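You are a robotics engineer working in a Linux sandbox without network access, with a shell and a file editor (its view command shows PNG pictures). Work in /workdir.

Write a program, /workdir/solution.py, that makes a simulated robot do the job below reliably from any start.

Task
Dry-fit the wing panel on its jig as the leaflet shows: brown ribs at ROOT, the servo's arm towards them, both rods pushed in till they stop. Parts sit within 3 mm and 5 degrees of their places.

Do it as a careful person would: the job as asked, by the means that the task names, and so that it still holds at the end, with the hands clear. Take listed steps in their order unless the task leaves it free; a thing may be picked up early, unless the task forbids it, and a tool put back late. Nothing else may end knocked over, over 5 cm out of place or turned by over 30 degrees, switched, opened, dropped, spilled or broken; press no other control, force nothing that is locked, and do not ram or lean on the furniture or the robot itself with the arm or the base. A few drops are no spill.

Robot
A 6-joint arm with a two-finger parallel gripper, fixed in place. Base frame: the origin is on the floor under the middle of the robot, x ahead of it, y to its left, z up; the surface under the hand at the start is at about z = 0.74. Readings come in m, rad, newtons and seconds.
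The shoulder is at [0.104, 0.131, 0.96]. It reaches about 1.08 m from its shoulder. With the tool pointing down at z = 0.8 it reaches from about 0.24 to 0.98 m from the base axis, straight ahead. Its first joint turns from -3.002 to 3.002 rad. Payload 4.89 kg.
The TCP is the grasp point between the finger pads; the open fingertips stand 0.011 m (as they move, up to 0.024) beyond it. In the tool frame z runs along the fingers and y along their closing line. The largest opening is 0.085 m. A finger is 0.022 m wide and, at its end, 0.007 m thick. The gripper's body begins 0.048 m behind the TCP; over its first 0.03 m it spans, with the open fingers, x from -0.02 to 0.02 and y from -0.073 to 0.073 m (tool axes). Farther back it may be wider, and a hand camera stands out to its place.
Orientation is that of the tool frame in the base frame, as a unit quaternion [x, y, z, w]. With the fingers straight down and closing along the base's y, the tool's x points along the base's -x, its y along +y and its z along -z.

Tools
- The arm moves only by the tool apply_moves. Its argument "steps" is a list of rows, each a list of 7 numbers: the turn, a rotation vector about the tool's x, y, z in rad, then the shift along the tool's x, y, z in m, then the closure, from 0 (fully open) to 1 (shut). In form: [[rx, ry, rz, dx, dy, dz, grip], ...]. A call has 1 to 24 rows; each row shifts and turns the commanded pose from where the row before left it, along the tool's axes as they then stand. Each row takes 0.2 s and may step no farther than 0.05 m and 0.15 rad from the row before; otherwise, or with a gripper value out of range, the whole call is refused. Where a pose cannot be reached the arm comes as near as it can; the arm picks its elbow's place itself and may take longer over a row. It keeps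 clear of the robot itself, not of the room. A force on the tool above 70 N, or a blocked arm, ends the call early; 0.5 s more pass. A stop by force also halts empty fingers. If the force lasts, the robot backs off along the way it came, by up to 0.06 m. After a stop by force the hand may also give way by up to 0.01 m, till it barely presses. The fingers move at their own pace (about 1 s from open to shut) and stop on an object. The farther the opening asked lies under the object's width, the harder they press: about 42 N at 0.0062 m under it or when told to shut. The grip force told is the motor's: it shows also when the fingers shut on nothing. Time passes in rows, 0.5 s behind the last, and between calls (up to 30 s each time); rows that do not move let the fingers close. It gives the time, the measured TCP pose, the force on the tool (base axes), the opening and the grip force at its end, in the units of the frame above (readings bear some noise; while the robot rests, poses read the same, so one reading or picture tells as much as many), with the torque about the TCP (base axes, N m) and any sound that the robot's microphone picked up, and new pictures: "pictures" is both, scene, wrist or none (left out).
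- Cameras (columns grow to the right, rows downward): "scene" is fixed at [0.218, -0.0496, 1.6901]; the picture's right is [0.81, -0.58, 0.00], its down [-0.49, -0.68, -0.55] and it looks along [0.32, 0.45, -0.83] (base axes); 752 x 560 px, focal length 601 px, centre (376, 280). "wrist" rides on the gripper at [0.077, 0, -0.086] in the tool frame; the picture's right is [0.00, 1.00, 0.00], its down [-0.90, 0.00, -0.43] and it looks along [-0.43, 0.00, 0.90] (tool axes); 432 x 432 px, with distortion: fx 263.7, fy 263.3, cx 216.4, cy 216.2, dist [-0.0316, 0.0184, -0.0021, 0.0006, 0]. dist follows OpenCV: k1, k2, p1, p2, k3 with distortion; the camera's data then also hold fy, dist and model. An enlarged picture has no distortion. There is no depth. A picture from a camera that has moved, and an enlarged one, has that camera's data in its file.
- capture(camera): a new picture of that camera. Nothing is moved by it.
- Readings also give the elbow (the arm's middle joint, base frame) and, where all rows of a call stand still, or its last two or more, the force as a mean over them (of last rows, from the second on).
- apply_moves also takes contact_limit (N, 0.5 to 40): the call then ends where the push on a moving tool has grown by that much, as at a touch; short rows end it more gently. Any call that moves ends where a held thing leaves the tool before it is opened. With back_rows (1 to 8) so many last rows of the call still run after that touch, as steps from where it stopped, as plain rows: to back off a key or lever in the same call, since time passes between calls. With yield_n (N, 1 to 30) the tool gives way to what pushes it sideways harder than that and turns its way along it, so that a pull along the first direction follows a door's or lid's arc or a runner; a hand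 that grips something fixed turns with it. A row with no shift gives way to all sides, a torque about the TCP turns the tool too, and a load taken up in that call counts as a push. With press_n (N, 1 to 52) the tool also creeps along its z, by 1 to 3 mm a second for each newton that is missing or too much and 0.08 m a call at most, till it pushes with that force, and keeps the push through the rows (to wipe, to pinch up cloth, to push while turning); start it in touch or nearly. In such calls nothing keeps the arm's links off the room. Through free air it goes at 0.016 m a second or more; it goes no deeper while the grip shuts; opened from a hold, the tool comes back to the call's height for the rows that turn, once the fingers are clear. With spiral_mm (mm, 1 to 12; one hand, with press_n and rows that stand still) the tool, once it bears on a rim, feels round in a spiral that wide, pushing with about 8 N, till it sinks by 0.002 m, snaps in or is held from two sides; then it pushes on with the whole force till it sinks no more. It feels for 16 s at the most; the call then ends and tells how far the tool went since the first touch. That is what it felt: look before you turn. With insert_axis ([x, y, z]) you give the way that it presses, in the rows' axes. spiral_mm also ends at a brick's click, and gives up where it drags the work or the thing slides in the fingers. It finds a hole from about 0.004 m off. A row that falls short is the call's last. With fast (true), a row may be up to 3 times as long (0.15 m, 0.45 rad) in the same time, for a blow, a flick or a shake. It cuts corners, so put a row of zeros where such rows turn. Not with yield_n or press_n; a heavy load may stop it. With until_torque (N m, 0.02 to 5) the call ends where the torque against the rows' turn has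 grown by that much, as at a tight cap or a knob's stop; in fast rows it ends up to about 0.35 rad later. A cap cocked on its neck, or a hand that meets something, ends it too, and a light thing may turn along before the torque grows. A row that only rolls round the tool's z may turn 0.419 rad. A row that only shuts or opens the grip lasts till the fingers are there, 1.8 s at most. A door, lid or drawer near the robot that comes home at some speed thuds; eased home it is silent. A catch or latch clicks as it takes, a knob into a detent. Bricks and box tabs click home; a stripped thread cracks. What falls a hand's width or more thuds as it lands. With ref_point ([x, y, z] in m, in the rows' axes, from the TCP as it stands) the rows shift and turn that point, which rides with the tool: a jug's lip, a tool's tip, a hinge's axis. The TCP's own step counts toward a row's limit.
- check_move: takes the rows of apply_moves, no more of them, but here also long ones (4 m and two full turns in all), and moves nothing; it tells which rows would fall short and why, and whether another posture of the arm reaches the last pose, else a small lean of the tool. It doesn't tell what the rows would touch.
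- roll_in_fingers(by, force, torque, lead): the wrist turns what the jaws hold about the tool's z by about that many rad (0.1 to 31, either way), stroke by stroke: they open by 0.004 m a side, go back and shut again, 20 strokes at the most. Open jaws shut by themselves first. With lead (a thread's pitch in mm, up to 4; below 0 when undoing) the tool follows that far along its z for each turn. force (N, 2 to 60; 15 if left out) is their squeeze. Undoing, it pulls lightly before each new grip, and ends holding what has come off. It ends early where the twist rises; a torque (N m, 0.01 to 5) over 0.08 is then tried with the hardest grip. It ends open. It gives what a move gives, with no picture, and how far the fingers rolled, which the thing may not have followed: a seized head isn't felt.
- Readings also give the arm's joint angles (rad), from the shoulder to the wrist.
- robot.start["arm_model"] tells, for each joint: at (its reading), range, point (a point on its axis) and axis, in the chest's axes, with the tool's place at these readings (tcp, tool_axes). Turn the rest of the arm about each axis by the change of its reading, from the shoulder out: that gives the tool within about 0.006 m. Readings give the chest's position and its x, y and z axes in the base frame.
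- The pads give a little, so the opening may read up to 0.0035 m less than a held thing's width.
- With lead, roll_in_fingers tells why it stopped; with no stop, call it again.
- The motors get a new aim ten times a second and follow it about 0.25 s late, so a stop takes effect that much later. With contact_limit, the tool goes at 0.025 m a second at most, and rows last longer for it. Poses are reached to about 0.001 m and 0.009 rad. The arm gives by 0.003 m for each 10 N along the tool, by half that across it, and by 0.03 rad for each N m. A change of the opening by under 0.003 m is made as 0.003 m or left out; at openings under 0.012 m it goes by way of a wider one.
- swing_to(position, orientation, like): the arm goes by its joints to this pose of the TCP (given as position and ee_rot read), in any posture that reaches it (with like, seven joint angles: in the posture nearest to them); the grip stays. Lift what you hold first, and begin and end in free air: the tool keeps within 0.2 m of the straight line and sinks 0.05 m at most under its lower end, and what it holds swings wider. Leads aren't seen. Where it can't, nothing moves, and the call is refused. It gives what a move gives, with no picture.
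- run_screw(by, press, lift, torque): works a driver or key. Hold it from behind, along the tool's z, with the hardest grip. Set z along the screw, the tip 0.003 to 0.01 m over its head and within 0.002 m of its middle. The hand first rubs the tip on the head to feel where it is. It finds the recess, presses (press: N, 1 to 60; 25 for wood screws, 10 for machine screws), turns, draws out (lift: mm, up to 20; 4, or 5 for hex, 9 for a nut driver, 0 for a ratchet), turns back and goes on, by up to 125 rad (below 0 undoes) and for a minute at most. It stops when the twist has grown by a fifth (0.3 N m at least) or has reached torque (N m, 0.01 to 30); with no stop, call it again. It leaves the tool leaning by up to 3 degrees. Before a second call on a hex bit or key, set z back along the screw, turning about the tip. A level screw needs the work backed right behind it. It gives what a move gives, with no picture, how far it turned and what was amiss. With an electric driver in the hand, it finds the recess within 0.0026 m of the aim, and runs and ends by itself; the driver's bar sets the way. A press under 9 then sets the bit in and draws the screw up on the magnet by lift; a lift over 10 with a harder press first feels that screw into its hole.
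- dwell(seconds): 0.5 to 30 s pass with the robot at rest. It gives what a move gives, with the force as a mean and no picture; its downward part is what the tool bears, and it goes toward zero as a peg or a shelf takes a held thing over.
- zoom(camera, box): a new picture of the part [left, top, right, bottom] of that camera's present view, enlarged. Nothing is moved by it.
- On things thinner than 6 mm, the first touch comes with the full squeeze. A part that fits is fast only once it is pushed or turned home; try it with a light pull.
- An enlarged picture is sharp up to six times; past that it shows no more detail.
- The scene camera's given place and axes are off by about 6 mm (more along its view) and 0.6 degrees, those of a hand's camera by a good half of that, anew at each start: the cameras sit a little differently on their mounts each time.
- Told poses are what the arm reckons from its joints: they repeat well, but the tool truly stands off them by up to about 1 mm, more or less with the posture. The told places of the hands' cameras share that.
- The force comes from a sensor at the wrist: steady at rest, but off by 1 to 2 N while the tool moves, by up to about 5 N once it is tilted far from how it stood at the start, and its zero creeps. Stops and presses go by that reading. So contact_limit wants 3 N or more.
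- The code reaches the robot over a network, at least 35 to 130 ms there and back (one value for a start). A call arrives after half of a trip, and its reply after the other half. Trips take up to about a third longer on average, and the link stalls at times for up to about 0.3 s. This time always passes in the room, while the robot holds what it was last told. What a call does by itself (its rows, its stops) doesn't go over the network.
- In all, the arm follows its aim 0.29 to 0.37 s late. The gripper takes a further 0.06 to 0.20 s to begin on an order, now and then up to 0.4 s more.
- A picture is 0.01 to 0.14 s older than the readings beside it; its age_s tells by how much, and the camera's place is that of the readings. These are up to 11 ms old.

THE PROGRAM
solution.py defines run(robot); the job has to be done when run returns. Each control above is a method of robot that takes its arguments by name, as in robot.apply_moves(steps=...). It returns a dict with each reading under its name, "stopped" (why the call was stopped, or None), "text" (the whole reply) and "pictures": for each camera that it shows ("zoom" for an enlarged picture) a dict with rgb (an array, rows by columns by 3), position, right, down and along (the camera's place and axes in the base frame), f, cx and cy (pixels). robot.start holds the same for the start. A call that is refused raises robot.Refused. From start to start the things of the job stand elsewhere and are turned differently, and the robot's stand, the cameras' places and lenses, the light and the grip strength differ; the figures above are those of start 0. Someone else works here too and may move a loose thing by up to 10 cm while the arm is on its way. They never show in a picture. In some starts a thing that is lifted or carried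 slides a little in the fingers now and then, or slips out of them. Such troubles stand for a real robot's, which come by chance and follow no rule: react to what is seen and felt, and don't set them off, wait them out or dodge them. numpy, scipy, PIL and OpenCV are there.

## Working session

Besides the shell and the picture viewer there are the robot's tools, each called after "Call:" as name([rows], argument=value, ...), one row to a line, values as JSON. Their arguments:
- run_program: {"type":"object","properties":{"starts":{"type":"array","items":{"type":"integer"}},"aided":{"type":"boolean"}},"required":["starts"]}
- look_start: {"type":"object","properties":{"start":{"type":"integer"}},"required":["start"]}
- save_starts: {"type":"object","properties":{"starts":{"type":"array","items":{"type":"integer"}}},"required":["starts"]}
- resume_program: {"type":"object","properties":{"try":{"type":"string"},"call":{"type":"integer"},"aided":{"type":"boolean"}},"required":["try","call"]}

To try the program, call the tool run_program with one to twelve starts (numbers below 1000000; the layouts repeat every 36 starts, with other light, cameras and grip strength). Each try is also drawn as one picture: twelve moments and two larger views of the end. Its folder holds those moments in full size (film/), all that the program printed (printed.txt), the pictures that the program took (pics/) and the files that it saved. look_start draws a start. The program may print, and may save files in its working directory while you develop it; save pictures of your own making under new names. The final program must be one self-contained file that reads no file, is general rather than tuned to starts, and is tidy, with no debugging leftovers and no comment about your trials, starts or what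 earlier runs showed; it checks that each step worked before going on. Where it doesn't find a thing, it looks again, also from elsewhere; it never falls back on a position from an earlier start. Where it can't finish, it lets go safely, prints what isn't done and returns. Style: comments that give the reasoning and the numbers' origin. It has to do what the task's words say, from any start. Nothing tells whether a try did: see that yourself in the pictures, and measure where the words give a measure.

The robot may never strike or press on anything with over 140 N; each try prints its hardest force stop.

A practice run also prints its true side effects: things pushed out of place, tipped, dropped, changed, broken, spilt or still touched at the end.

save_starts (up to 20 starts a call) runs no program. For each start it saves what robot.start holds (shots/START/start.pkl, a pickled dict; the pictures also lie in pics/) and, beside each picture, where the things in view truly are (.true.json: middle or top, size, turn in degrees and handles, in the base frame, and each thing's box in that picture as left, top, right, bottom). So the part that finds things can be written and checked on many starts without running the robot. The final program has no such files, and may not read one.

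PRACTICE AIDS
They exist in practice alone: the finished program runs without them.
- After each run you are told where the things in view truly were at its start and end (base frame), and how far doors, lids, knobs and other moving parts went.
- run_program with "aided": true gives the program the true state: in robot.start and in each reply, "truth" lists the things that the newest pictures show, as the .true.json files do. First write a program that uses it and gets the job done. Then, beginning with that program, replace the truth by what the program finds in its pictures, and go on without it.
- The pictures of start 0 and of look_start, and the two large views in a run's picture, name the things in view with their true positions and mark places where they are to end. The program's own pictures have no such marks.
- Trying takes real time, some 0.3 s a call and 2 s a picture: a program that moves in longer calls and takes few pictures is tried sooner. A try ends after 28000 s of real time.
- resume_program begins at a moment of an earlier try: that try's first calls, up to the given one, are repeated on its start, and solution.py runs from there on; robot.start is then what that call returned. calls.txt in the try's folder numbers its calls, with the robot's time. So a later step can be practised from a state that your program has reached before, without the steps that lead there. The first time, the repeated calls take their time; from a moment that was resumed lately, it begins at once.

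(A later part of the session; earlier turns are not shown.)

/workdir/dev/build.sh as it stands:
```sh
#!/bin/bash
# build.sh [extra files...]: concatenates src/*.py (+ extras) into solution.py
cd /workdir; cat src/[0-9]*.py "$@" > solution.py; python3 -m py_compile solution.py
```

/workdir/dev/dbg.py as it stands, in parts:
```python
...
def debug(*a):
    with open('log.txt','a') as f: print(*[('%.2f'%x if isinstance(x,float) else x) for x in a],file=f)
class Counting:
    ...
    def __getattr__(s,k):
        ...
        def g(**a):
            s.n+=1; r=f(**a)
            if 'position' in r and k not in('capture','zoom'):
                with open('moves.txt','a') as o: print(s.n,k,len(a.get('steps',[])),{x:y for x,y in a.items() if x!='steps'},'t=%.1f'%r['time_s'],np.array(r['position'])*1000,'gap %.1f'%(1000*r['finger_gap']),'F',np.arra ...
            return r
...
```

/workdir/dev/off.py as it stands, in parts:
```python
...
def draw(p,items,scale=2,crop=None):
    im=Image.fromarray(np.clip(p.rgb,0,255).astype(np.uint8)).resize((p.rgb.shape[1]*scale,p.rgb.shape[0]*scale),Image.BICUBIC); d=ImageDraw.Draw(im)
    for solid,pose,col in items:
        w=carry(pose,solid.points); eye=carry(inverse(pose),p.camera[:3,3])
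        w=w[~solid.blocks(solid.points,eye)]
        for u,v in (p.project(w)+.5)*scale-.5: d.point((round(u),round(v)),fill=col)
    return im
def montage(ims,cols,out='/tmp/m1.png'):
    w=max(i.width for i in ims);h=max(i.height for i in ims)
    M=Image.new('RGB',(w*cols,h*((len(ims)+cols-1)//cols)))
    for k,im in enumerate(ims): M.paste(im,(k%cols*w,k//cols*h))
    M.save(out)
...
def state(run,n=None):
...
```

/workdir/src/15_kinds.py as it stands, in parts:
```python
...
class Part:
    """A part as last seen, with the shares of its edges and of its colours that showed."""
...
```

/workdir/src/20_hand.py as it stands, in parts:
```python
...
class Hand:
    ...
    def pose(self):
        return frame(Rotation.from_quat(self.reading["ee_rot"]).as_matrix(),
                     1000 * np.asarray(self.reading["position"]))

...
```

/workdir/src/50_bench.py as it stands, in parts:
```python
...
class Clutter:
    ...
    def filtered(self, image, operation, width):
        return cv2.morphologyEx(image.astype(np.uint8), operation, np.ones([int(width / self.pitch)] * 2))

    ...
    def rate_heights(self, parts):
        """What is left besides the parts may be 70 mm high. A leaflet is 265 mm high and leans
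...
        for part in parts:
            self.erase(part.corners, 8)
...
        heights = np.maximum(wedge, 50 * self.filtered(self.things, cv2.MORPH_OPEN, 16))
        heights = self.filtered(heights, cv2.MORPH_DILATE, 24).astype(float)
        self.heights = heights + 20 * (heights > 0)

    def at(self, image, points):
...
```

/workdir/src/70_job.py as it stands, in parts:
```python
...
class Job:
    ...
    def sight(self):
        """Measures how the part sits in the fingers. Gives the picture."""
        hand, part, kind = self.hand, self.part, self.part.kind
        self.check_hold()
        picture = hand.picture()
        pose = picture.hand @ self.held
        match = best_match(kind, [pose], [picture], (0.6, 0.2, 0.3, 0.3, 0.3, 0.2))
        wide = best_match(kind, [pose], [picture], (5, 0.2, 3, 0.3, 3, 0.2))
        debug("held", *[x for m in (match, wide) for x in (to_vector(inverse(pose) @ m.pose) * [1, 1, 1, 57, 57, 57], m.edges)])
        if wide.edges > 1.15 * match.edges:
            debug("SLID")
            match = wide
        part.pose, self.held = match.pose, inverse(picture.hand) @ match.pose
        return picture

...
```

View /workdir/runs/020_start42/film.png

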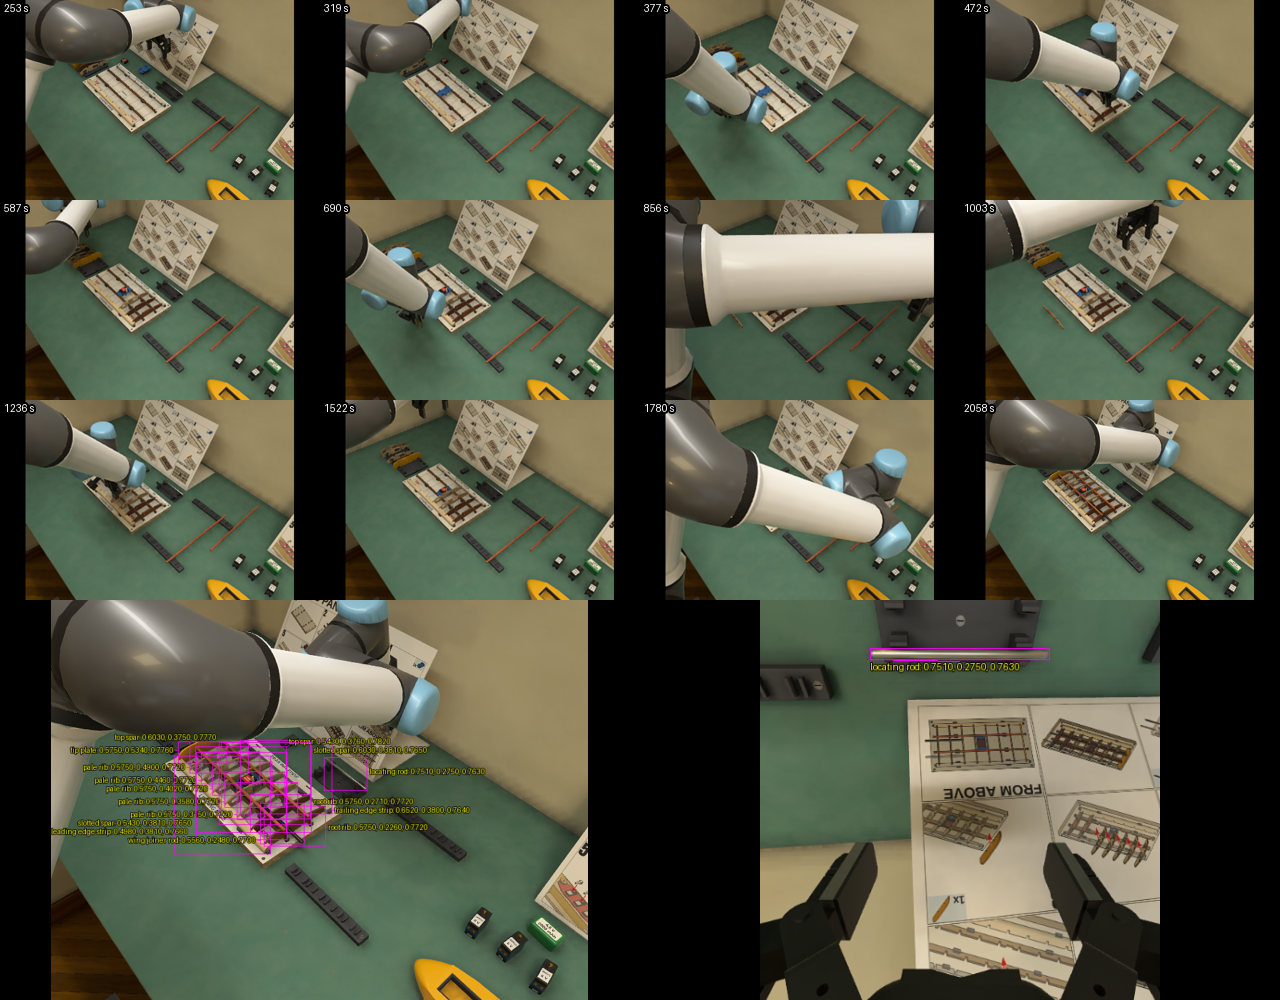

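```bash
cd /workdir; grep -v '^match\|^bar\|^held\|^redness' runs/020_start42/log.txt | cut -c1-150 | wc; grep -v '^match\|^bar\|^held\|^redness\|^hover' runs/020_start42/log.txt | cut -c1-150 | awk '/=====/{n++} n>=2 && n<=5' | head -120
```

```text
    507    6253   34410
===== brown rib 298 61.54
seen [568.22 642.36 761.93] [ 0.05  0.01 -0.  ] misfit [  6.53 416.7   10.12]
plan [562.72 642.37 787.3    0.     0.    -0.  ] 0.32 16.03 4.03
grip None 4.10 4.03 33.40 [ 0.2 -0.6  0.4] [-0.07 -0.29 -0.15]
   jig [-0.01 -0.1   0.1 ] 0.72 miss [ 0.52 -1.07 -0.46] [0.05 0.06 0.26]
   jig [-0.06 -0.25  0.02] 0.74 miss [ 0.41 -0.26 -0.28] [0.06 0.14 0.31]
   jig [ 0.   -0.09 -0.04] 0.90 miss [-0.01  0.27 -0.07] [0.05 0.14 0.27]
down stopped in row 12: the force on the tool [ 0.1 -0.4  0.2] [0.07, 0.0, -0.02]
   jig [-0.02 -0.23 -0.07] 0.93 miss [ 0.12  0.15 10.92] [0.07 0.12 0.34]
   jig [-0.05 -0.07  0.02] 0.89 miss [0.44 0.17 0.56] [0.06 0.12 0.28]
   jig [-0.02 -0.17 -0.01] 0.78 miss [-0.14  0.04 -0.45] [0.06 0.09 0.32]
down stopped in row 22: the force on the tool [ 0.3 -0.4  1.5] [0.06, 0.03, -0.02]
   jig [ 0.   -0.02 -0.01] 0.91 miss [-0.19  0.41 -0.12] [0.18 0.12 0.91]
seen [575.19 226.19 771.54] [0.08 0.03 0.24] misfit [0.05 0.65 0.36]
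===== brown rib 333 98.40
seen [568.35 758.23 761.93] [-0.16 -0.1   0.1 ] misfit [  6.26 488.51  10.3 ]
plan [517.85 758.15 786.43   0.     0.     0.1 ] 2.19 16.03 4.03
grip None 4.10 4.03 33.10 [0.5 0.3 0.7] [ 0.01 -0.76 -0.83]
   jig [ 0.08 -0.09  0.  ] 0.82 miss [-0.48 -1.59  0.32] [0.05 0.23 0.27]
   jig [ 0.   -0.13 -0.07] 0.90 miss [-0.07  0.62 -0.12] [0.06 0.28 0.28]
   jig [ 0.02 -0.06  0.  ] 0.86 miss [ 0.28 -0.55  0.48] [0.04 0.12 0.24]
   jig [0.04 0.01 0.03] 0.91 miss [-0.13 -0.15  0.06] [0.04 0.13 0.24]
down stopped in row 22: the force on the tool [ 0.5 -0.1  0.7] [0.03, -0.03, -0.02]
SLID
   jig [ 0.08 -0.1  -0.02] 0.90 miss [ 5.37 -0.09  0.98] [0.26 0.06 1.35]
seen [575.41 269.82 771.46] [-0.12  0.12  0.2 ] misfit [0.21 0.23 0.53]
===== pale rib 365 129.48
seen [568.1  613.34 761.9 ] [0.09 0.07 0.04] misfit [  6.69 299.61  10.12]
plan [562.6  613.34 787.27   0.     0.     0.04] 0.36 16.03 4.03
grip None 4.10 4.03 33.00 [ 0.3 -0.3  0.2] [ 0.68 -0.74 -0.02]
   jig [-0.03 -0.19 -0.08] 0.77 miss [-0.63  0.04 -1.1 ] [0.06 0.08 0.33]
   jig [ 0.08 -0.14 -0.04] 0.86 miss [-0.68  0.11  0.06] [0.07 0.09 0.38]
   jig [ 0.   -0.03  0.04] 0.86 miss [ 0.48  0.14 -0.35] [0.08 0.12 0.43]
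   jig [ 0.   -0.04  0.04] 0.86 miss [-0.04 -0.16 -0.03] [0.08 0.11 0.43]
down stopped in row 22: the force on the tool [0.2 0.  0.5] [0.03, 0.02, 0.0]
   jig [ 0.   -0.06  0.02] 0.94 miss [0.57 0.08 0.24] [0.03 0.11 0.18]
seen [575.55 313.97 771.81] [-0.04  0.05  0.15] misfit [0.41 0.32 0.09]
===== pale rib 396 160.94
seen [568.4  700.08 762.28] [-0.16 -0.02  0.08] misfit [  6.28 342.33   9.81]
plan [517.9  700.01 786.78   0.     0.     0.08] 2.22 16.03 4.03
grip None 4.10 4.03 33.30 [ 0.1 -0.2  0.6] [ 0.27 -0.49 -1.18]
   jig [ 0.   -0.12 -0.01] 0.82 miss [-0.5  -1.19  0.65] [0.04 0.22 0.2 ]
   jig [ 0.   -0.06  0.04] 0.86 miss [-0.18 -0.2   0.54] [0.04 0.18 0.22]
down stopped in row 21: the force on the tool [-0.1 -0.2  0.3] [0.04, -0.01, 0.0]
SLID
   jig [-0.    0.05  0.06] 0.89 miss [4.87 0.09 1.83] [0.24 0.1  1.24]
   jig [ 0.   -0.08 -0.04] 0.87 miss [ 4.35 -0.11  1.59] [0.26 0.19 1.32]
   jig [0.04 0.06 0.09] 0.86 miss [-0.02 -0.16  0.34] [0.06 0.35 0.3 ]
   jig [-0.01 -0.13 -0.01] 0.78 miss [-0.31  0.23  0.12] [0.05 0.18 0.24]
down stopped in row 6: the force on the tool  [ 0.4 -0.2  0.6] [0.06, 0.05, -0.02]
   jig [ 0.05 -0.04  0.  ] 0.88 miss [-0.14  0.38 16.43] [0.06 0.17 0.29]
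   jig [-0.06 -0.02 -0.02] 0.87 miss [-0.08 -0.23  0.12] [0.05 0.18 0.25]
   jig [-0.03 -0.01 -0.  ] 0.88 miss [ 0.01 -0.33 -0.1 ] [0.05 0.18 0.25]
   jig [ 0.08 -0.    0.05] 0.87 miss [-0.04 -0.14  0.24] [0.05 0.17 0.24]
down stopped in row 6: the force on the tool  [ 0.3 -0.2  0.9] [0.06, 0.06, -0.02]
   jig [ 0.05 -0.05  0.01] 0.89 miss [ 0.16  0.46 16.56] [0.05 0.16 0.26]
   jig [ 0.   -0.13 -0.06] 0.82 miss [0.21 0.85 0.15] [0.05 0.15 0.26]
   jig [ 0.03 -0.07 -0.02] 0.85 miss [-0.32  0.31 -0.38] [0.05 0.11 0.25]
   jig [ 0.01 -0.04 -0.01] 0.88 miss [0.25 0.1  0.34] [0.05 0.12 0.29]
down stopped in row 6: the force on the tool  [ 0.7 -0.4  0.8] [0.09, 0.09, -0.01]
   jig [-0.    0.06  0.09] 0.79 miss [ 0.67 -0.23 16.49] [0.05 0.14 0.26]
   jig [ 0.01 -0.06 -0.03] 0.88 miss [-0.17 -0.23 -0.1 ] [0.05 0.19 0.26]
   jig [-0.   -0.09 -0.  ] 0.79 miss [-0.29 -0.4   0.06] [0.05 0.18 0.26]
   jig [ 0.02 -0.12 -0.04] 0.85 miss [ 0.21  0.04 -0.29] [0.05 0.2  0.26]
down stopped in row 6: the force on the tool  [ 0.3 -0.2  0.9] [0.06, 0.04, -0.02]
   jig [ 0.   -0.12 -0.08] 0.85 miss [ 1.02  0.05 16.43] [0.05 0.18 0.27]
   jig [ 0.   -0.07 -0.02] 0.85 miss [ 1.43  0.02 -0.01] [0.05 0.23 0.26]
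   jig [-0.03  0.02  0.01] 0.87 miss [0.23 0.2  0.03] [0.05 0.21 0.27]
   jig [-0.    0.02  0.03] 0.84 miss [ 0.2  -0.02  0.11] [0.05 0.19 0.26]
down stopped in row 6: the force on the tool  [0.5 0.4 0.7] [-0.02, 0.05, -0.02]
   jig [ 0.03 -0.1  -0.04] 0.89 miss [-0.41  0.15 16.29] [0.05 0.17 0.25]
   jig [-0.05  0.01 -0.01] 0.87 miss [-0.25  0.09 -0.06] [0.05 0.21 0.27]
down stopped in row 6: the force on the tool  [0.6 0.2 0.7] [0.03, 0.08, 0.0]
   jig [ 0.   -0.07 -0.02] 0.83 miss [-0.01 -0.02 16.63] [0.06 0.21 0.27]
MISHAP the pale rib will not go into its place
seen [408.96 375.23 753.78] [-0.01 -0.14 90.07] misfit [241.58  93.15  18.36]
plan [409.01 324.73 778.28   0.     0.    89.59] 2.29 16.03 4.03
grip None 4.10 4.03 33.80 [ 0.4 -0.5  0.4] [ 0.44 -0.47 -1.02]
   jig [0.   0.03 0.03] 0.91 miss [-0.13  0.39 -1.12] [0.1  0.42 0.46]
   jig [ 0.06 -0.01  0.04] 0.91 miss [-0.14 -0.53  0.77] [0.07 0.36 0.31]
   jig [ 0.   -0.1  -0.06] 0.89 miss [ 0.01  0.25 -0.56] [0.01 0.01 0.08]
down stopped in row 22: the force on the tool [ 1.1 -0.2  0.3] [0.08, 0.1, -0.01]
SLID
   jig [0.04 0.02 0.04] 0.92 miss [ 5.33 -0.1   1.73] [0.17 0.04 0.88]
   jig [ 0.02 -0.08 -0.03] 0.90 miss [ 5.25 -0.13  1.64] [0.16 0.03 0.86]
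   jig [-0.    0.06  0.05] 0.84 miss [0.69 0.09 0.28] [0.17 0.04 0.91]
   jig [-0.    0.03  0.03] 0.84 miss [ 0.69 -0.19  0.41] [0.17 0.02 0.91]
   jig [-0.    0.05  0.05] 0.83 miss [0.29 0.4  0.1 ] [0.17 0.02 0.9 ]
down stopped in row 7: the force on the tool  [0.8 0.1 0.7] [0.05, 0.09, -0.03]
   jig [ 0.01 -0.17 -0.11] 0.86 miss [ 0.27  0.35 15.54] [0.18 0.02 0.92]
   jig [ 0.   -0.1  -0.05] 0.85 miss [ 0.18 -0.24 -0.78] [0.17 0.02 0.9 ]
   jig [ 0.   -0.03  0.01] 0.84 miss [ 0.06 -0.4   0.34] [0.18 0.01 0.92]
   jig [ 0.   -0.09 -0.05] 0.83 miss [ 0.08 -0.56 -0.29] [0.18 0.03 0.92]
   jig [-0.    0.08  0.07] 0.76 miss [-0.09  0.55 -0.28] [0.17 0.05 0.9 ]
   jig [-0.    0.1   0.08] 0.75 miss [-0.07  0.43  0.12] [0.17 0.11 0.9 ]
   jig [ 0.   -0.16 -0.09] 0.84 miss [ 0.39 -0.38  0.45] [0.18 0.07 0.93]
   jig [ 0.   -0.04  0.  ] 0.85 miss [-0.34  0.2  -0.17] [0.18 0.1  0.95]
down stopped in row 5: the force on the tool  [ 0.6 -0.4  1.1] [0.1, 0.09, -0.02]
   jig [ 0.06 -0.11 -0.03] 0.88 miss [-0.28  0.71 17.69] [0.18 0.13 0.94]
   jig [ 0.02 -0.02  0.03] 0.84 miss [-0.2   1.19  0.28] [0.18 0.17 0.91]
   jig [ 0.01 -0.08  0.03] 0.81 miss [-0.56 -0.13 -0.48] [0.18 0.13 0.94]
   jig [ 0.08 -0.01  0.03] 0.86 miss [ 0.18  0.43 -0.26] [0.18 0.12 0.93]
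   jig [ 0.   -0.02  0.01] 0.86 miss [0.25 0.24 0.18] [0.18 0.1  0.93]
down stopped in row 7: the force on the tool  [ 0.5 -0.2  0.9] [0.09, 0.05, -0.01]
   jig [ 0.05 -0.03  0.02] 0.88 miss [ 0.2  -0.3  15.77] [0.18 0.06 0.94]
   jig [ 0.   -0.12 -0.06] 0.84 miss [-0.22 -0.34  0.3 ] [0.18 0.06 0.91]
   jig [ 0.   -0.11 -0.06] 0.83 miss [-0.23 -0.46 -0.1 ] [0.18 0.04 0.92]
   jig [ 0.   -0.12 -0.06] 0.84 miss [ 0.17 -0.24  0.49] [0.18 0.05 0.93]
down stopped in row 7: the force on the tool  [ 0.8 -0.3  1.3] [0.09, 0.08, -0.03]
   jig [0.   0.   0.02] 0.86 miss [ 0.86 -0.14 15.79] [0.18 0.04 0.95]
   jig [ 0.01 -0.05  0.03] 0.83 miss [ 1.05 -0.03  0.01] [0.18 0.03 0.93]
   jig [ 0.   -0.15 -0.11] 0.82 miss [0.33 0.31 0.7 ] [0.18 0.02 0.96]
   jig [0.05 0.01 0.03] 0.89 miss [-0.02  0.08  0.08] [0.18 0.01 0.96]
down stopped in row 6: the force on the tool  [ 0.9 -0.4  0.5] [0.12, 0.12, -0.03]
   jig [0.06 0.05 0.11] 0.87 miss [-0.32  0.23 15.61] [0.18 0.02 0.94]
   jig [0.05 0.05 0.06] 0.87 miss [-0.51  0.   -0.23] [0.18 0.01 0.95]
   jig [ 0.   -0.03  0.01] 0.83 miss [ 0.26 -0.12 -0.05] [0.18 0.02 0.94]
   jig [ 0.   -0.03  0.01] 0.84 miss [ 0.06 -0.29  0.26] [0.18 0.02 0.94]
down stopped in row 6: the force on the tool  [ 0.7 -0.4  1. ] [0.1, 0.09, -0.01]
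   jig [ 0.   -0.    0.02] 0.87 miss [ 0.13 -0.28 15.8 ] [0.19 0.04 0.97]
```

```bash
cd /workdir; grep -v '^match\|^bar\|^held\|^redness\|^hover\|^   jig' runs/020_start42/log.txt | cut -c1-130 | sed 's/stopped in row/r/; s/: the force on the tool//' | awk '/=====/{n++} n>=5' | grep -v '^down r [4-8] ' | head -130
```

```text
===== pale rib 396 160.94
seen [568.4  700.08 762.28] [-0.16 -0.02  0.08] misfit [  6.28 342.33   9.81]
plan [517.9  700.01 786.78   0.     0.     0.08] 2.22 16.03 4.03
grip None 4.10 4.03 33.30 [ 0.1 -0.2  0.6] [ 0.27 -0.49 -1.18]
down r 21 [-0.1 -0.2  0.3] [0.04, -0.01, 0.0]
SLID
MISHAP the pale rib will not go into its place
seen [408.96 375.23 753.78] [-0.01 -0.14 90.07] misfit [241.58  93.15  18.36]
plan [409.01 324.73 778.28   0.     0.    89.59] 2.29 16.03 4.03
grip None 4.10 4.03 33.80 [ 0.4 -0.5  0.4] [ 0.44 -0.47 -1.02]
down r 22 [ 1.1 -0.2  0.3] [0.08, 0.1, -0.01]
SLID
MISHAP the pale rib will not go into its place
seen [409.41 374.2  753.97] [ 0.   -0.12 90.08] misfit [241.15  92.12  18.16]
plan [409.47 323.7  778.48   0.     0.    89.6 ] 2.29 16.03 4.03
grip None 4.10 4.03 33.20 [ 0.8 -0.8  0.2] [ 0.29 -0.25 -0.6 ]
MISHAP the pale rib is not between the fingers
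try [427.18 388.15 789.26] 0.21 0.50555795
try [411.32 386.55 760.33] 0.26 0.5987311
seen [409.18 385.17 752.88] [-1.01  2.51 89.93] misfit [241.22 103.03  22.15]
plan [409.14 335.67 779.34  -1.75   1.75  89.48] 2.28 16.03 4.03
grip None 4.10 4.03 33.40 [0.8 0.  0.8] [-0.01  0.37  0.74]
MISHAP the pale rib will not go into its place
seen [408.79 379.48 752.92] [-1.27  1.45 89.77] misfit [241.38  97.37  21.44]
plan [408.59 329.75 778.94  -1.35   1.36  89.31] 2.28 16.03 4.03
grip None 4.10 4.03 33.60 [ 0.8 -0.2  0.7] [ 0.09 -0.81  0.32]
MISHAP the pale rib is not between the fingers
try [410.99 375.44 761.08] 0.25 0.60448104
seen [408.49 365.38 753.96] [ 0.09 -0.19 89.88] misfit [241.82  83.31  18.3 ]
plan [408.38 314.88 778.46   0.     0.    89.41] 2.30 16.03 4.03
grip None 4.10 4.03 33.40 [ 0.8 -0.2  0.4] [ 0.33 -0.14 -1.01]
down r 21 [0.8 0.2 0.4] [0.01, 0.1, -0.03]
SLID
MISHAP the pale rib will not go into its place
seen [410.   374.04 753.39] [ 0.04 -0.17 89.82] misfit [240.21  91.96  18.83]
plan [409.84 323.54 777.89   0.     0.    89.35] 2.29 16.03 4.03
grip None 4.10 4.03 34.20 [ 0.4 -0.5  0.3] [ 0.19 -0.17 -0.6 ]
down r 21 [0.6 0.  0.3] [0.03, 0.06, -0.01]
SLID
MISHAP the pale rib will not go into its place
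seen [408.53 373.9  753.31] [ 0.01 -0.04 90.06] misfit [242.    91.82  18.77]
plan [408.58 323.4  777.81   0.     0.    89.59] 2.29 16.03 4.03
grip None 4.10 4.03 33.20 [ 0.3 -0.3  0.7] [ 0.07 -0.36 -1.05]
down r 22 [0.6 0.  0.9] [0.02, 0.05, -0.03]
SLID
MISHAP the pale rib will not go into its place
seen [409.58 372.81 754.07] [ 0.04 -0.11 90.45] misfit [241.47  90.73  18.1 ]
plan [409.97 322.31 778.57   0.     0.    89.97] 2.29 16.03 4.03
grip None 4.10 4.03 33.20 [-0.2 -0.1  0.4] [-0.09 -0.22 -0.38]
down r 21 [ 0.1 -0.3  0.8] [0.04, -0.06, -0.04]
SLID
MISHAP the pale rib will not go into its place
seen [409.15 373.89 753.74] [ 0.1  -0.17 90.18] misfit [241.55  91.81  18.52]
plan [409.3  323.39 778.24   0.     0.    89.71] 2.29 16.03 4.03
grip None 4.10 4.03 33.70 [ 0.3 -0.6  0.1] [ 0.21  0.01 -0.82]
down r 21 [ 0.5 -0.7  0.2] [0.11, 0.04, -0.02]
SLID
seen [575.3  357.76 771.9 ] [-0.17  0.05  0.14] misfit [0.21 0.1  0.02]
===== pale rib 1120 931.33
seen [568.33 729.23 761.94] [-0.25 -0.08  0.09] misfit [  6.32 327.5   10.25]
plan [517.83 729.14 786.44   0.     0.     0.09] 2.24 16.03 4.03
grip None 4.10 4.03 33.10 [ 0.2 -0.1  0.2] [ 0.18 -0.42 -0.77]
MISHAP the pale rib is not between the fingers
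try [563.47 728.7  761.42] 0.49 0.7231568
seen [563.6  729.37 761.87] [-0.26 -0.07  0.15] misfit [ 11.05 327.72  10.31]
plan [513.1  729.23 786.37   0.     0.     0.15] 2.24 16.03 4.03
grip None 4.10 4.03 33.30 [ 0.5 -0.5  0.2] [ 0.07 -0.89 -0.86]
MISHAP the pale rib is not between the fingers
try [560.18 728.53 761.67] 0.54 0.78756964
seen [560.39 728.94 761.96] [-0.2  -0.14  0.09] misfit [ 14.26 327.21  10.31]
plan [509.89 728.86 786.46   0.     0.     0.09] 2.25 16.03 4.03
grip None 4.10 4.03 33.40 [ 0.3 -0.5  0.2] [ 0.2  -0.47 -1.04]
down r 22 [ 0.4 -0.2  0.4] [0.07, 0.0, -0.03]
SLID
seen [575.19 402.03 771.94] [-0.28  0.04  0.18] misfit [0.16 0.41 0.03]
===== pale rib 1198 1001.31
seen [568.43 787.19 761.39] [-0.32 -0.35  0.09] misfit [  6.15 341.46  11.18]
plan [547.97 787.16 786.58   0.01 -11.94   0.09] 2.88 16.03 4.03
grip None 4.10 4.03 33.70 [ 0.7  1.4 -0.1] [ 0.48 -0.4   0.17]
down r 21 [ 0.7 -0.1  0.3] [0.03, 0.05, -0.03]
seen [574.96 445.83 771.73] [-0.01  0.05  0.01] misfit [0.02 0.13 0.22]
===== pale rib 1226 1028.78
seen [568.4  816.15 762.05] [-0.26 -0.18  0.08] misfit [  6.14 326.41  10.29]
plan [ 542.82  816.11  785.52   38.74    0.03 -174.75] 4.42 16.03 4.03
grip None 4.10 4.03 33.00 [ 1.1  0.  -0.2] [-0.07 -0.69  0.03]
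down r 13 [ 1.2 -0.7  0.8] [0.1, -0.06, 0.03]
down r 22 [1.3 0.  0.5] [0.01, 0.12, -0.03]
seen [574.72 489.58 771.9 ] [ 0.11 -0.01  0.12] misfit [0.22 0.26 0.13]
===== tip plate 1263 1065.42
seen [568.48 671.06 765.84] [-0.27 -0.    0.08] misfit [  6.24 137.32  10.23]
plan [567.98 671.06 795.72   0.     0.     0.08] 0.43 16.03 4.03
grip None 4.10 4.03 33.10 [0.4 0.  0.2] [-0.14 -0.52 -0.41]
down r 22 [ 0.2 -0.4  0.5] [0.08, -0.06, -0.03]
seen [574.88 534.1  775.54] [0.08 0.2  0.07] misfit [0.01 0.35 0.62]
===== top spar 1291 1088.83
seen [644.29  23.65 754.99] [4.67 0.02 0.1 ] misfit [257.32 507.11  27.08]
plan [564.29  23.52 771.92   0.     0.     0.1 ] 3.70 18.03 6.03
grip None 6.00 6.03 35.50 [ 0.2  1.2 -0.6] [ 0.2  -0.76  0.25]
down r 14 [ 0.1 -0.3 -0.3] [0.04, 0.01, -0.03]
seen [542.76 375.23 781.76] [-1.76 -1.78 90.03] misfit [0.28 0.5  0.39]
===== top spar 1331 1122.07
seen [825.4  -32.03 743.52] [3.32 0.02 2.15] misfit [378.27 557.44  33.33]
plan [745.45 -35.03 765.66   0.     0.     2.14] 4.72 18.03 6.03
grip None 6.00 6.03 35.40 [-0.2 -0.6 -0.3] [ 0.65 -0.56 -0.64]
SLID
down r 13 [-0.3 -0.8  0.3] [0.26, -0.06, -0.03]
SLID
seen [602.56 349.25 776.61] [-2.66 -2.7  90.07] misfit [ 0.11 25.55  0.31]
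plan [602.43 429.25 793.54   0.     0.   -89.44] 4.08 18.03 6.03
grip None 6.00 6.03 34.80 [-0.1 -0.1 -0.1] [-0.11 -0.32  0.7 ]
down r 14 [-0.4  0.1  0.3] [-0.05, -0.06, -0.03]
seen [602.48 374.22 776.78] [  0.47  -0.18 -89.84] misfit [0.37 0.57 0.58]
===== black rod 1412 1188.02
seen [717.19 275.01 762.48] [-0.2   0.05 90.03] misfit [160.57 158.07   8.49]
plan [717.2  252.01 780.37   0.     0.    89.56] 2.71 20.04 8.04
grip None 7.70 8.04 36.40 [-1.2 -0.2 -0.3] [0.15 0.35 0.15]
SLID
thread None [-0.2 -0.2 -1. ] 69.35
push r 16 [-0.2 -1.8 -1.1] [ -18.12 -207.44   32.02]
seen [556.05 247.96 769.73] [ 0.44  0.27 90.01] misfit [0.73 1.22 1.27]
===== steel rod 1444 1231.91
seen [752.35 274.81 760.53] [ 2.07 -0.66 90.73] misfit [133.41  27.87   8.67]
MISHAP there is no room for the fingers round the steel rod
seen [751.83 274.44 761.02] [ 1.17 -0.61 90.83] misfit [133.02  27.49   7.48]
MISHAP there is no room for the fingers round the steel rod
seen [752.63 274.01 760.57] [ 2.55 -1.96 90.94] misfit [133.95  27.12   9.9 ]
MISHAP there is no room for the fingers round the steel rod
seen [752.21 274.28 761.04] [ 2.61 -1.65 91.01] misfit [133.61  27.39   9.26]
MISHAP there is no room for the fingers round the steel rod
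seen [752.51 274.16 761.13] [ 2.87 -1.2  90.85] misfit [133.71  27.26   9.04]
```

```bash
cd /workdir; grep -n "left the tool" runs/020_start42/moves.txt | cut -c1-260; echo; awk '$1>=1124 && $1<=1165' runs/020_start42/moves.txt | cut -c1-200
```

```text
198:568 apply_moves 8 {'contact_limit': 10} t=796.9 [409.6 323.6 798.2] gap 0.0 F [ 0.8 -0.5 -0.9] T [ 0.09  0.1  -0.03] stopped in row 8: the held thing left the tool; the commanded pose is now the measured one
275:723 apply_moves 17 {} t=993.9 [427.1 332.5 860.3] gap 0.0 F [ 0.3 -0.1 -0.1] T [ 0.02  0.02 -0.01] stopped in row 4: the held thing left the tool; the commanded pose is now the measured one
498:1135 apply_moves 14 {} t=1510.3 [519.1 661.7 855.8] gap 0.0 F [ 0.6 -0.5 -0.7] T [ 0.07  0.06 -0.04] stopped in row 4: the held thing left the tool; the commanded pose is now the measured one
512:1160 apply_moves 14 {} t=1548.3 [515.  671.7 855.9] gap 0.0 F [ 0.   0.1 -0.6] T [ 0.   -0.01 -0.04] stopped in row 4: the held thing left the tool; the commanded pose is now the measured one

1124 apply_moves 4 {} t=1491.2 [568.4 629.8 885.2] gap 84.8 F [ 0.6  0.3 -0.5] T [-0.03  0.08 -0.05] 
1127 apply_moves 2 {} t=1494.6 [568.4 630.  885.2] gap 15.6 F [ 0.6  0.1 -0.4] T [-0.01  0.08 -0.05] 
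1128 apply_moves 14 {} t=1498.2 [517.9 729.2 831.5] gap 15.6 F [ 0.1 -0.2 -0.1] T [ 0.03 -0.01 -0.03] 
1130 apply_moves 6 {'contact_limit': 5} t=1500.4 [517.9 729.  809.7] gap 15.6 F [ 0.3 -0.3  0.3] T [ 0.05  0.03 -0.05] 
1131 apply_moves 17 {'contact_limit': 4} t=1504.6 [518.  729.2 785.8] gap 15.6 F [ 0.4 -0.7  0.3] T [ 0.11  0.03 -0.03] 
1133 apply_moves 2 {} t=1506.3 [518.  729.3 785.9] gap 4.1 F [ 0.2 -0.1  0.2] T [ 0.13  0.02 -0.03] 
1134 apply_moves 8 {'contact_limit': 10} t=1508.8 [517.7 729.6 806.3] gap 4.1 F [ 0.1 -0.5 -1. ] T [ 0.08  0.   -0.04] 
1135 apply_moves 14 {} t=1510.3 [519.1 661.7 855.8] gap 0.0 F [ 0.6 -0.5 -0.7] T [ 0.07  0.06 -0.04] stopped in row 4: the held thing left the tool; the commanded pose is now the measured one
1136 apply_moves 1 {} t=1511.3 [519.1 661.8 855.8] gap 0.0 F [ 0.5 -0.1 -0.7] T [ 0.02  0.05 -0.04] 
1137 apply_moves 2 {} t=1513.8 [519.1 661.8 855.8] gap 85.2 F [ 0.4 -0.3 -0.8] T [ 0.05  0.03 -0.04] 
1138 apply_moves 14 {} t=1517.4 [ 605.9  755.  1064.9] gap 85.2 F [ 0.6 -1.  -0.4] T [0.16 0.03 0.05] 
1141 apply_moves 5 {} t=1519.5 [ 599.3  597.4 1082.9] gap 85.2 F [ 0.3 -0.1 -0.4] T [ 0.01  0.04 -0.05] 
1144 apply_moves 5 {} t=1521.8 [ 619.7  456.4 1082.8] gap 85.2 F [ 0.2 -0.2 -0.3] T [ 0.03  0.02 -0.04] 
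1147 apply_moves 11 {} t=1527.5 [558.4 742.7 861.4] gap 85.2 F [ 0.2 -0.8 -0.3] T [0.14 0.   0.  ] 
1149 apply_moves 4 {} t=1529.2 [564.2 629.9 884.3] gap 85.2 F [ 0.2  0.1 -0.9] T [-0.02  0.03 -0.04] 
1152 apply_moves 2 {} t=1532.7 [563.5 629.3 884.5] gap 15.6 F [ 0.7  0.  -1. ] T [ 0.01  0.08 -0.04] 
1153 apply_moves 14 {} t=1536.3 [512.9 729.2 830.7] gap 15.6 F [ 0.4 -0.8  0.1] T [ 0.13  0.01 -0.04] 
1155 apply_moves 6 {'contact_limit': 5} t=1538.4 [513.2 729.  809.8] gap 15.6 F [ 0.  -0.7 -0.2] T [ 0.12 -0.04 -0.03] 
1156 apply_moves 17 {'contact_limit': 4} t=1542.6 [513.2 729.3 785.5] gap 15.6 F [ 0.4 -0.5  0.1] T [ 0.08  0.05 -0.02] 
1158 apply_moves 2 {} t=1544.4 [513.2 729.3 785.5] gap 4.1 F [ 0.5 -0.5  0.2] T [ 0.1   0.05 -0.02] 
1159 apply_moves 8 {'contact_limit': 10} t=1546.8 [513.1 729.6 805.8] gap 4.1 F [ 0.3 -0.2 -0.8] T [ 0.05  0.01 -0.05] 
1160 apply_moves 14 {} t=1548.3 [515.  671.7 855.9] gap 0.0 F [ 0.   0.1 -0.6] T [ 0.   -0.01 -0.04] stopped in row 4: the held thing left the tool; the commanded pose is now the measured one
1161 apply_moves 1 {} t=1549.3 [514.9 671.8 856.1] gap 0.0 F [ 0.1  0.  -0.8] T [ 0.01  0.   -0.04] 
1162 apply_moves 2 {} t=1551.7 [514.9 671.8 856.1] gap 85.2 F [ 0.   0.  -0.8] T [ 0.01 -0.01 -0.04] 
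1163 apply_moves 14 {} t=1555.3 [ 606.3  758.3 1064.5] gap 85.2 F [ 0.5 -0.7 -0.3] T [0.13 0.02 0.03] 
```

```bash
cd /workdir; grep -B2 "SLID" runs/020_start42/log.txt | grep '^held' | cut -c1-150 | awk 'NR<4 || NR>8'; grep -A12 '===== black rod' runs/020_start42/log.txt | grep -v '^match'| cut -c1-150;  grep -A60 '===== black rod' runs/020_start42/log.txt | grep '^held\|jig'| cut -c1-150
```

```text
held [-0.01  0.02  0.01 -0.    0.   -0.01] 0.26 [ 4.7   0.03  1.25  0.02  0.99 -0.04] 0.35
held [ 0.05  0.07  0.01 -0.02  0.01 -0.04] 0.33 [ 4.13  0.07  1.49 -0.01  0.82 -0.05] 0.44
held [ 0.02  0.07  0.01 -0.02  0.   -0.05] 0.32 [ 5.27  0.07  1.6  -0.02  0.95 -0.05] 0.42
held [-0.03  0.02  0.   -0.04 -0.    0.05] 0.34 [ 4.77  0.04  1.25 -0.04  0.67  0.01] 0.44
held [ 0.    0.01 -0.   -0.   -0.01 -0.  ] 0.49 [-0.26  0.   -0.01 -0.   -0.31 -0.  ] 0.58
held [ 0.   -0.01  0.    0.   -0.   -0.  ] 0.47 [-1.2  -0.    0.21  0.   -0.14  0.  ] 0.58
held [ 1.07 -0.08  0.07 -0.    0.08 -0.05] 0.38 [ 2.35 -0.07  0.46 -0.   -0.53 -0.04] 0.47
===== black rod 1412 1188.02
seen [717.19 275.01 762.48] [-0.2   0.05 90.03] misfit [160.57 158.07   8.49]
plan [717.2  252.01 780.37   0.     0.    89.56] 2.71 20.04 8.04
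hover [ 0.38 -0.25 -0.08 -0.01  0.08 -0.05]
grip None 7.70 8.04 36.40 [-1.2 -0.2 -0.3] [0.15 0.35 0.15]
held [ 1.07 -0.08  0.07 -0.    0.08 -0.05] 0.38 [ 2.35 -0.07  0.46 -0.   -0.53 -0.04] 0.47
SLID
held [ 1.07 -0.08  0.07 -0.    0.08 -0.05] 0.38 [ 2.35 -0.07  0.46 -0.   -0.53 -0.04] 0.47
   jig [0. 0. 0.] 0.00 miss [-0.22  1.9   0.93] [0.17 0.05 0.63]
held [-0.   -0.02  0.   -0.   -0.01 -0.01] 0.47 [ 0.18 -0.02  0.45 -0.   -0.71 -0.02] 0.46
   jig [0. 0. 0.] 0.00 miss [ 0.34 -0.1  -0.14] [0.08 0.01 0.14]
held [-0.01  0.02 -0.01 -0.   -0.01  0.01] 0.37 [ 0.45  0.02 -0.64 -0.   -0.58  0.01] 0.37
```

```bash
cd /workdir; cat > /tmp/a.py <<'E'
import sys; sys.path.insert(0,'/workdir/dev')
from off import *
j=state('020_start42',396)
fs=[c for c in sorted(j.files) if 405<=c<=430]; print(fs)
ims=[]
for c in fs[:9]:
    p=j.pic(c); im=draw(p,[],1); ims.append(im)
montage(ims,3)
E
python3 /tmp/a.py; awk '$1>=400 && $1<=430' runs/020_start42/moves.txt | cut -c1-120
```

```text
[405, 408, 412, 414, 416, 418, 420, 422, 424, 426, 428, 430]
400 apply_moves 5 {} t=589.7 [567.  600.6 885.9] gap 85.2 F [0.2 0.  0.2] T [ 0.    0.03 -0.02] 
403 apply_moves 2 {} t=593.6 [567.  600.8 885.7] gap 16.0 F [0.1 0.2 0.1] T [-0.04  0.02 -0.02] 
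404 apply_moves 14 {} t=597.2 [517.9 700.3 831.3] gap 16.0 F [ 0.5 -0.1  0.3] T [ 0.03  0.06 -0.01] 
406 apply_moves 6 {'contact_limit': 5} t=599.4 [518.  700.3 809.7] gap 16.0 F [ 0.3 -0.3  0.4] T [ 0.05  0.05 -0.02] 
407 apply_moves 17 {'contact_limit': 4} t=603.6 [517.9 700.3 785.8] gap 16.0 F [ 0.2 -0.3  0.5] T [ 0.04  0.03 -0.01] 
409 apply_moves 2 {} t=605.5 [517.9 700.3 785.9] gap 4.1 F [ 0.1 -0.2  0.6] T [ 0.04  0.01 -0.01] 
410 apply_moves 8 {'contact_limit': 10} t=608.0 [517.7 700.1 805.9] gap 4.1 F [ 0.5 -0.4 -0.8] T [ 0.07  0.06 -0.03] 
411 apply_moves 14 {} t=611.6 [524.4 357.1 814.7] gap 4.1 F [0.3 0.  0.2] T [ 0.02  0.04 -0.01] 
413 apply_moves 3 {} t=613.2 [525.  358.  814.8] gap 4.1 F [ 0.5 -0.5  0.3] T [ 0.08  0.07 -0.04] 
415 apply_moves 22 {'contact_limit': 4} t=618.2 [525.4 358.1 795.8] gap 4.1 F [-0.1 -0.2  0.3] T [ 0.04 -0.01  0.  ] sto
417 apply_moves 5 {} t=620.2 [525.  358.1 814.3] gap 4.1 F [ 0.5 -0.4 -0.4] T [ 0.08  0.06 -0.02] 
419 apply_moves 3 {} t=621.8 [520.5 358.2 811.9] gap 4.1 F [0.7 0.  0. ] T [ 0.03  0.08 -0.03] 
421 apply_moves 3 {} t=623.4 [520.3 358.3 812.1] gap 4.1 F [0.2 0.1 0. ] T [ 0.    0.02 -0.03] 
423 apply_moves 22 {'contact_limit': 4} t=625.3 [520.5 358.3 809.9] gap 4.1 F [ 0.4 -0.2  0.6] T [ 0.06  0.05 -0.02] sto
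425 apply_moves 2 {} t=626.7 [520.3 358.5 812. ] gap 4.1 F [ 0.4 -0.3 -0.2] T [ 0.05  0.05 -0.02] 
427 apply_moves 3 {} t=628.3 [520.4 358.4 811.9] gap 4.1 F [ 0.8  0.  -0.1] T [0.01 0.11 0.  ] 
429 apply_moves 3 {} t=629.9 [520.5 358.6 812.2] gap 4.1 F [ 0.5 -0.1  0.3] T [ 0.02  0.09 -0.02] 
```

View /tmp/m1.png

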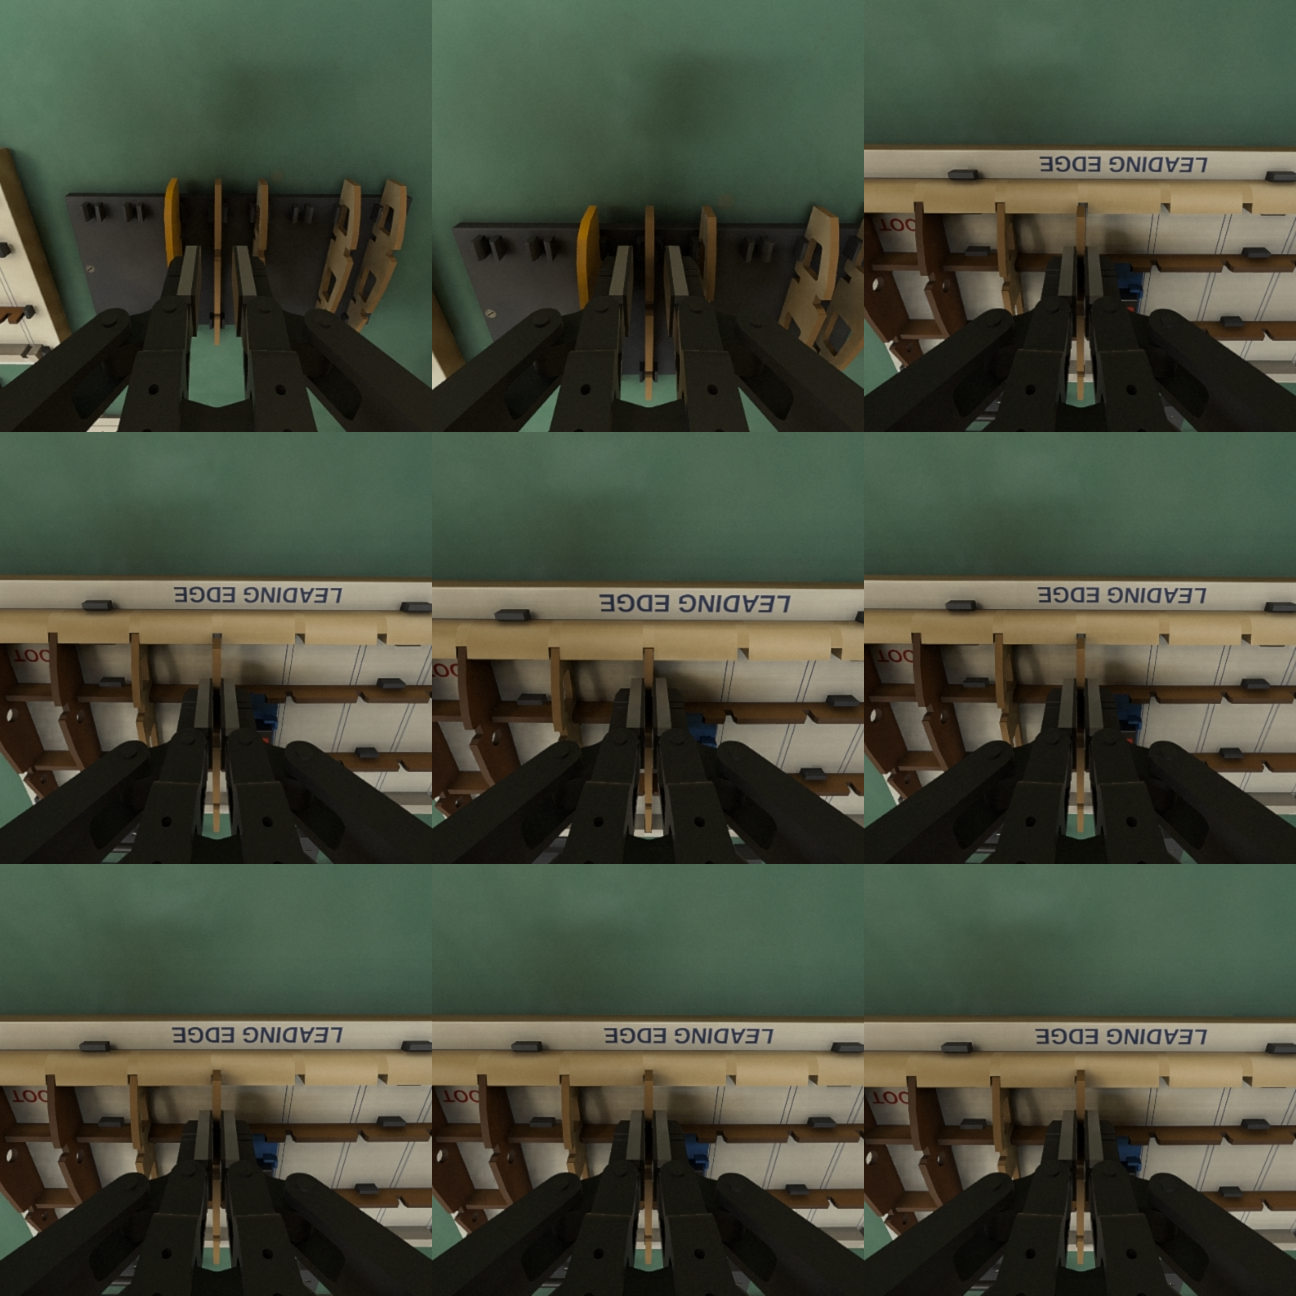

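```bash
cd /workdir; cat > dev/ed.py <<'E'
def sub(f,a,b):
    f='/workdir/'+f; s=open(f).read(); assert s.count(a)==1,(f,a,s.count(a)); open(f,'w').write(s.replace(a,b))
E
python3 - <<'E'
import sys; sys.path.insert(0,'dev')
from ed import sub
sub('src/50_bench.py','''        """What is left besides the parts may be 70 mm high. A leaflet is 265 mm high and leans
        back by over 0.55 mm for each mm of height. All get a margin of 12 mm."""''','''        """What is left besides the parts may be 70 mm high. A leaflet is 265 mm high and leans
        back by 0.6 mm for each mm of height. All get a margin of 10 mm."""''')
sub('src/50_bench.py','''        wedge = np.minimum(np.cumsum(self.leaflet, axis=1) * self.pitch / 0.55, 255)
        heights = np.maximum(wedge, 50 * self.filtered(self.things, cv2.MORPH_OPEN, 16))
        heights = self.filtered(heights, cv2.MORPH_DILATE, 24).astype(float)
        self.heights = heights + 20 * (heights > 0)
''','''        wedge = np.minimum(np.cumsum(self.leaflet, axis=1) * self.pitch / 0.6, 275)
        heights = np.where(self.leaflet, wedge, 70 * self.filtered(self.things, cv2.MORPH_OPEN, 16))
        self.heights = cv2.dilate(heights.astype(np.float32), np.ones([int(20 / self.pitch)] * 2))
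''')
sub('src/70_job.py','''        if wide.edges > 1.15 * match.edges:
            debug("SLID")
            match = wide
''','''        debug_truth(hand, Part(kind, pose, 0, 0), match, wide)
''')
sub('dev/dbg.py',"            if 'position' in r and k","            if r.get('truth') is not None and k in('capture','zoom'): s.truth=r['truth']\n            if 'position' in r and k")
sub('dev/dbg.py',"s.n=0;","s.n=0; s.truth=None;")
open('dev/dbg.py','a').write('''def debug_truth(hand,*parts):
    T=hand.robot.truth
    if not T: return
    T=T['things'] if isinstance(T,dict) else T
    T=[t for t in T if 'centre' in t]
    if not T: return
    t=min(T,key=lambda t:np.linalg.norm(np.array(t['centre'])*1000-parts[0].middle))
    debug('truth',hand.robot.n,t['name'],*[(np.array(t['centre'])*1000-p.middle)@parts[0].pose[:3,:3] for p in parts],t.get('yaw'),t.get('tilt'))
''')
E
dev/build.sh dev/dbg.py dev/t_run.py; head -c 900 shots/1/pics/*scene*.true.json
```

```text
{"time_s": 0.0, "things": [{"name": "tip plate", "centre": [0.619, 0.421, 0.766], "size": [0.004, 0.151, 0.036], "yaw": -90.0, "tilt": 0, "foot_top_z": [0.748, 0.784], "box": [257, 180, 323, 207]}, {"name": "pale rib", "centre": [0.619, 0.566, 0.762], "size": [0.004, 0.151, 0.028], "yaw": -90.0, "tilt": 0, "foot_top_z": [0.748, 0.776], "box": [239, 160, 300, 177]}, {"name": "pale rib", "centre": [0.619, 0.537, 0.762], "size": [0.004, 0.151, 0.028], "yaw": -90.0, "tilt": 0, "foot_top_z": [0.748, 0.776], "box": [242, 165, 305, 183]}, {"name": "pale rib", "centre": [0.619, 0.479, 0.762], "size": [0.004, 0.151, 0.028], "yaw": -90.0, "tilt": 0, "foot_top_z": [0.748, 0.776], "box": [249, 176, 313, 194]}, {"name": "pale rib", "centre": [0.619, 0.45, 0.762], "size": [0.004, 0.151, 0.028], "yaw": -90.0, "tilt": 0, "foot_top_z":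 [0.748, 0.776], "box": [253, 182, 296, 200]}, {"name": "pale rib", "c
```

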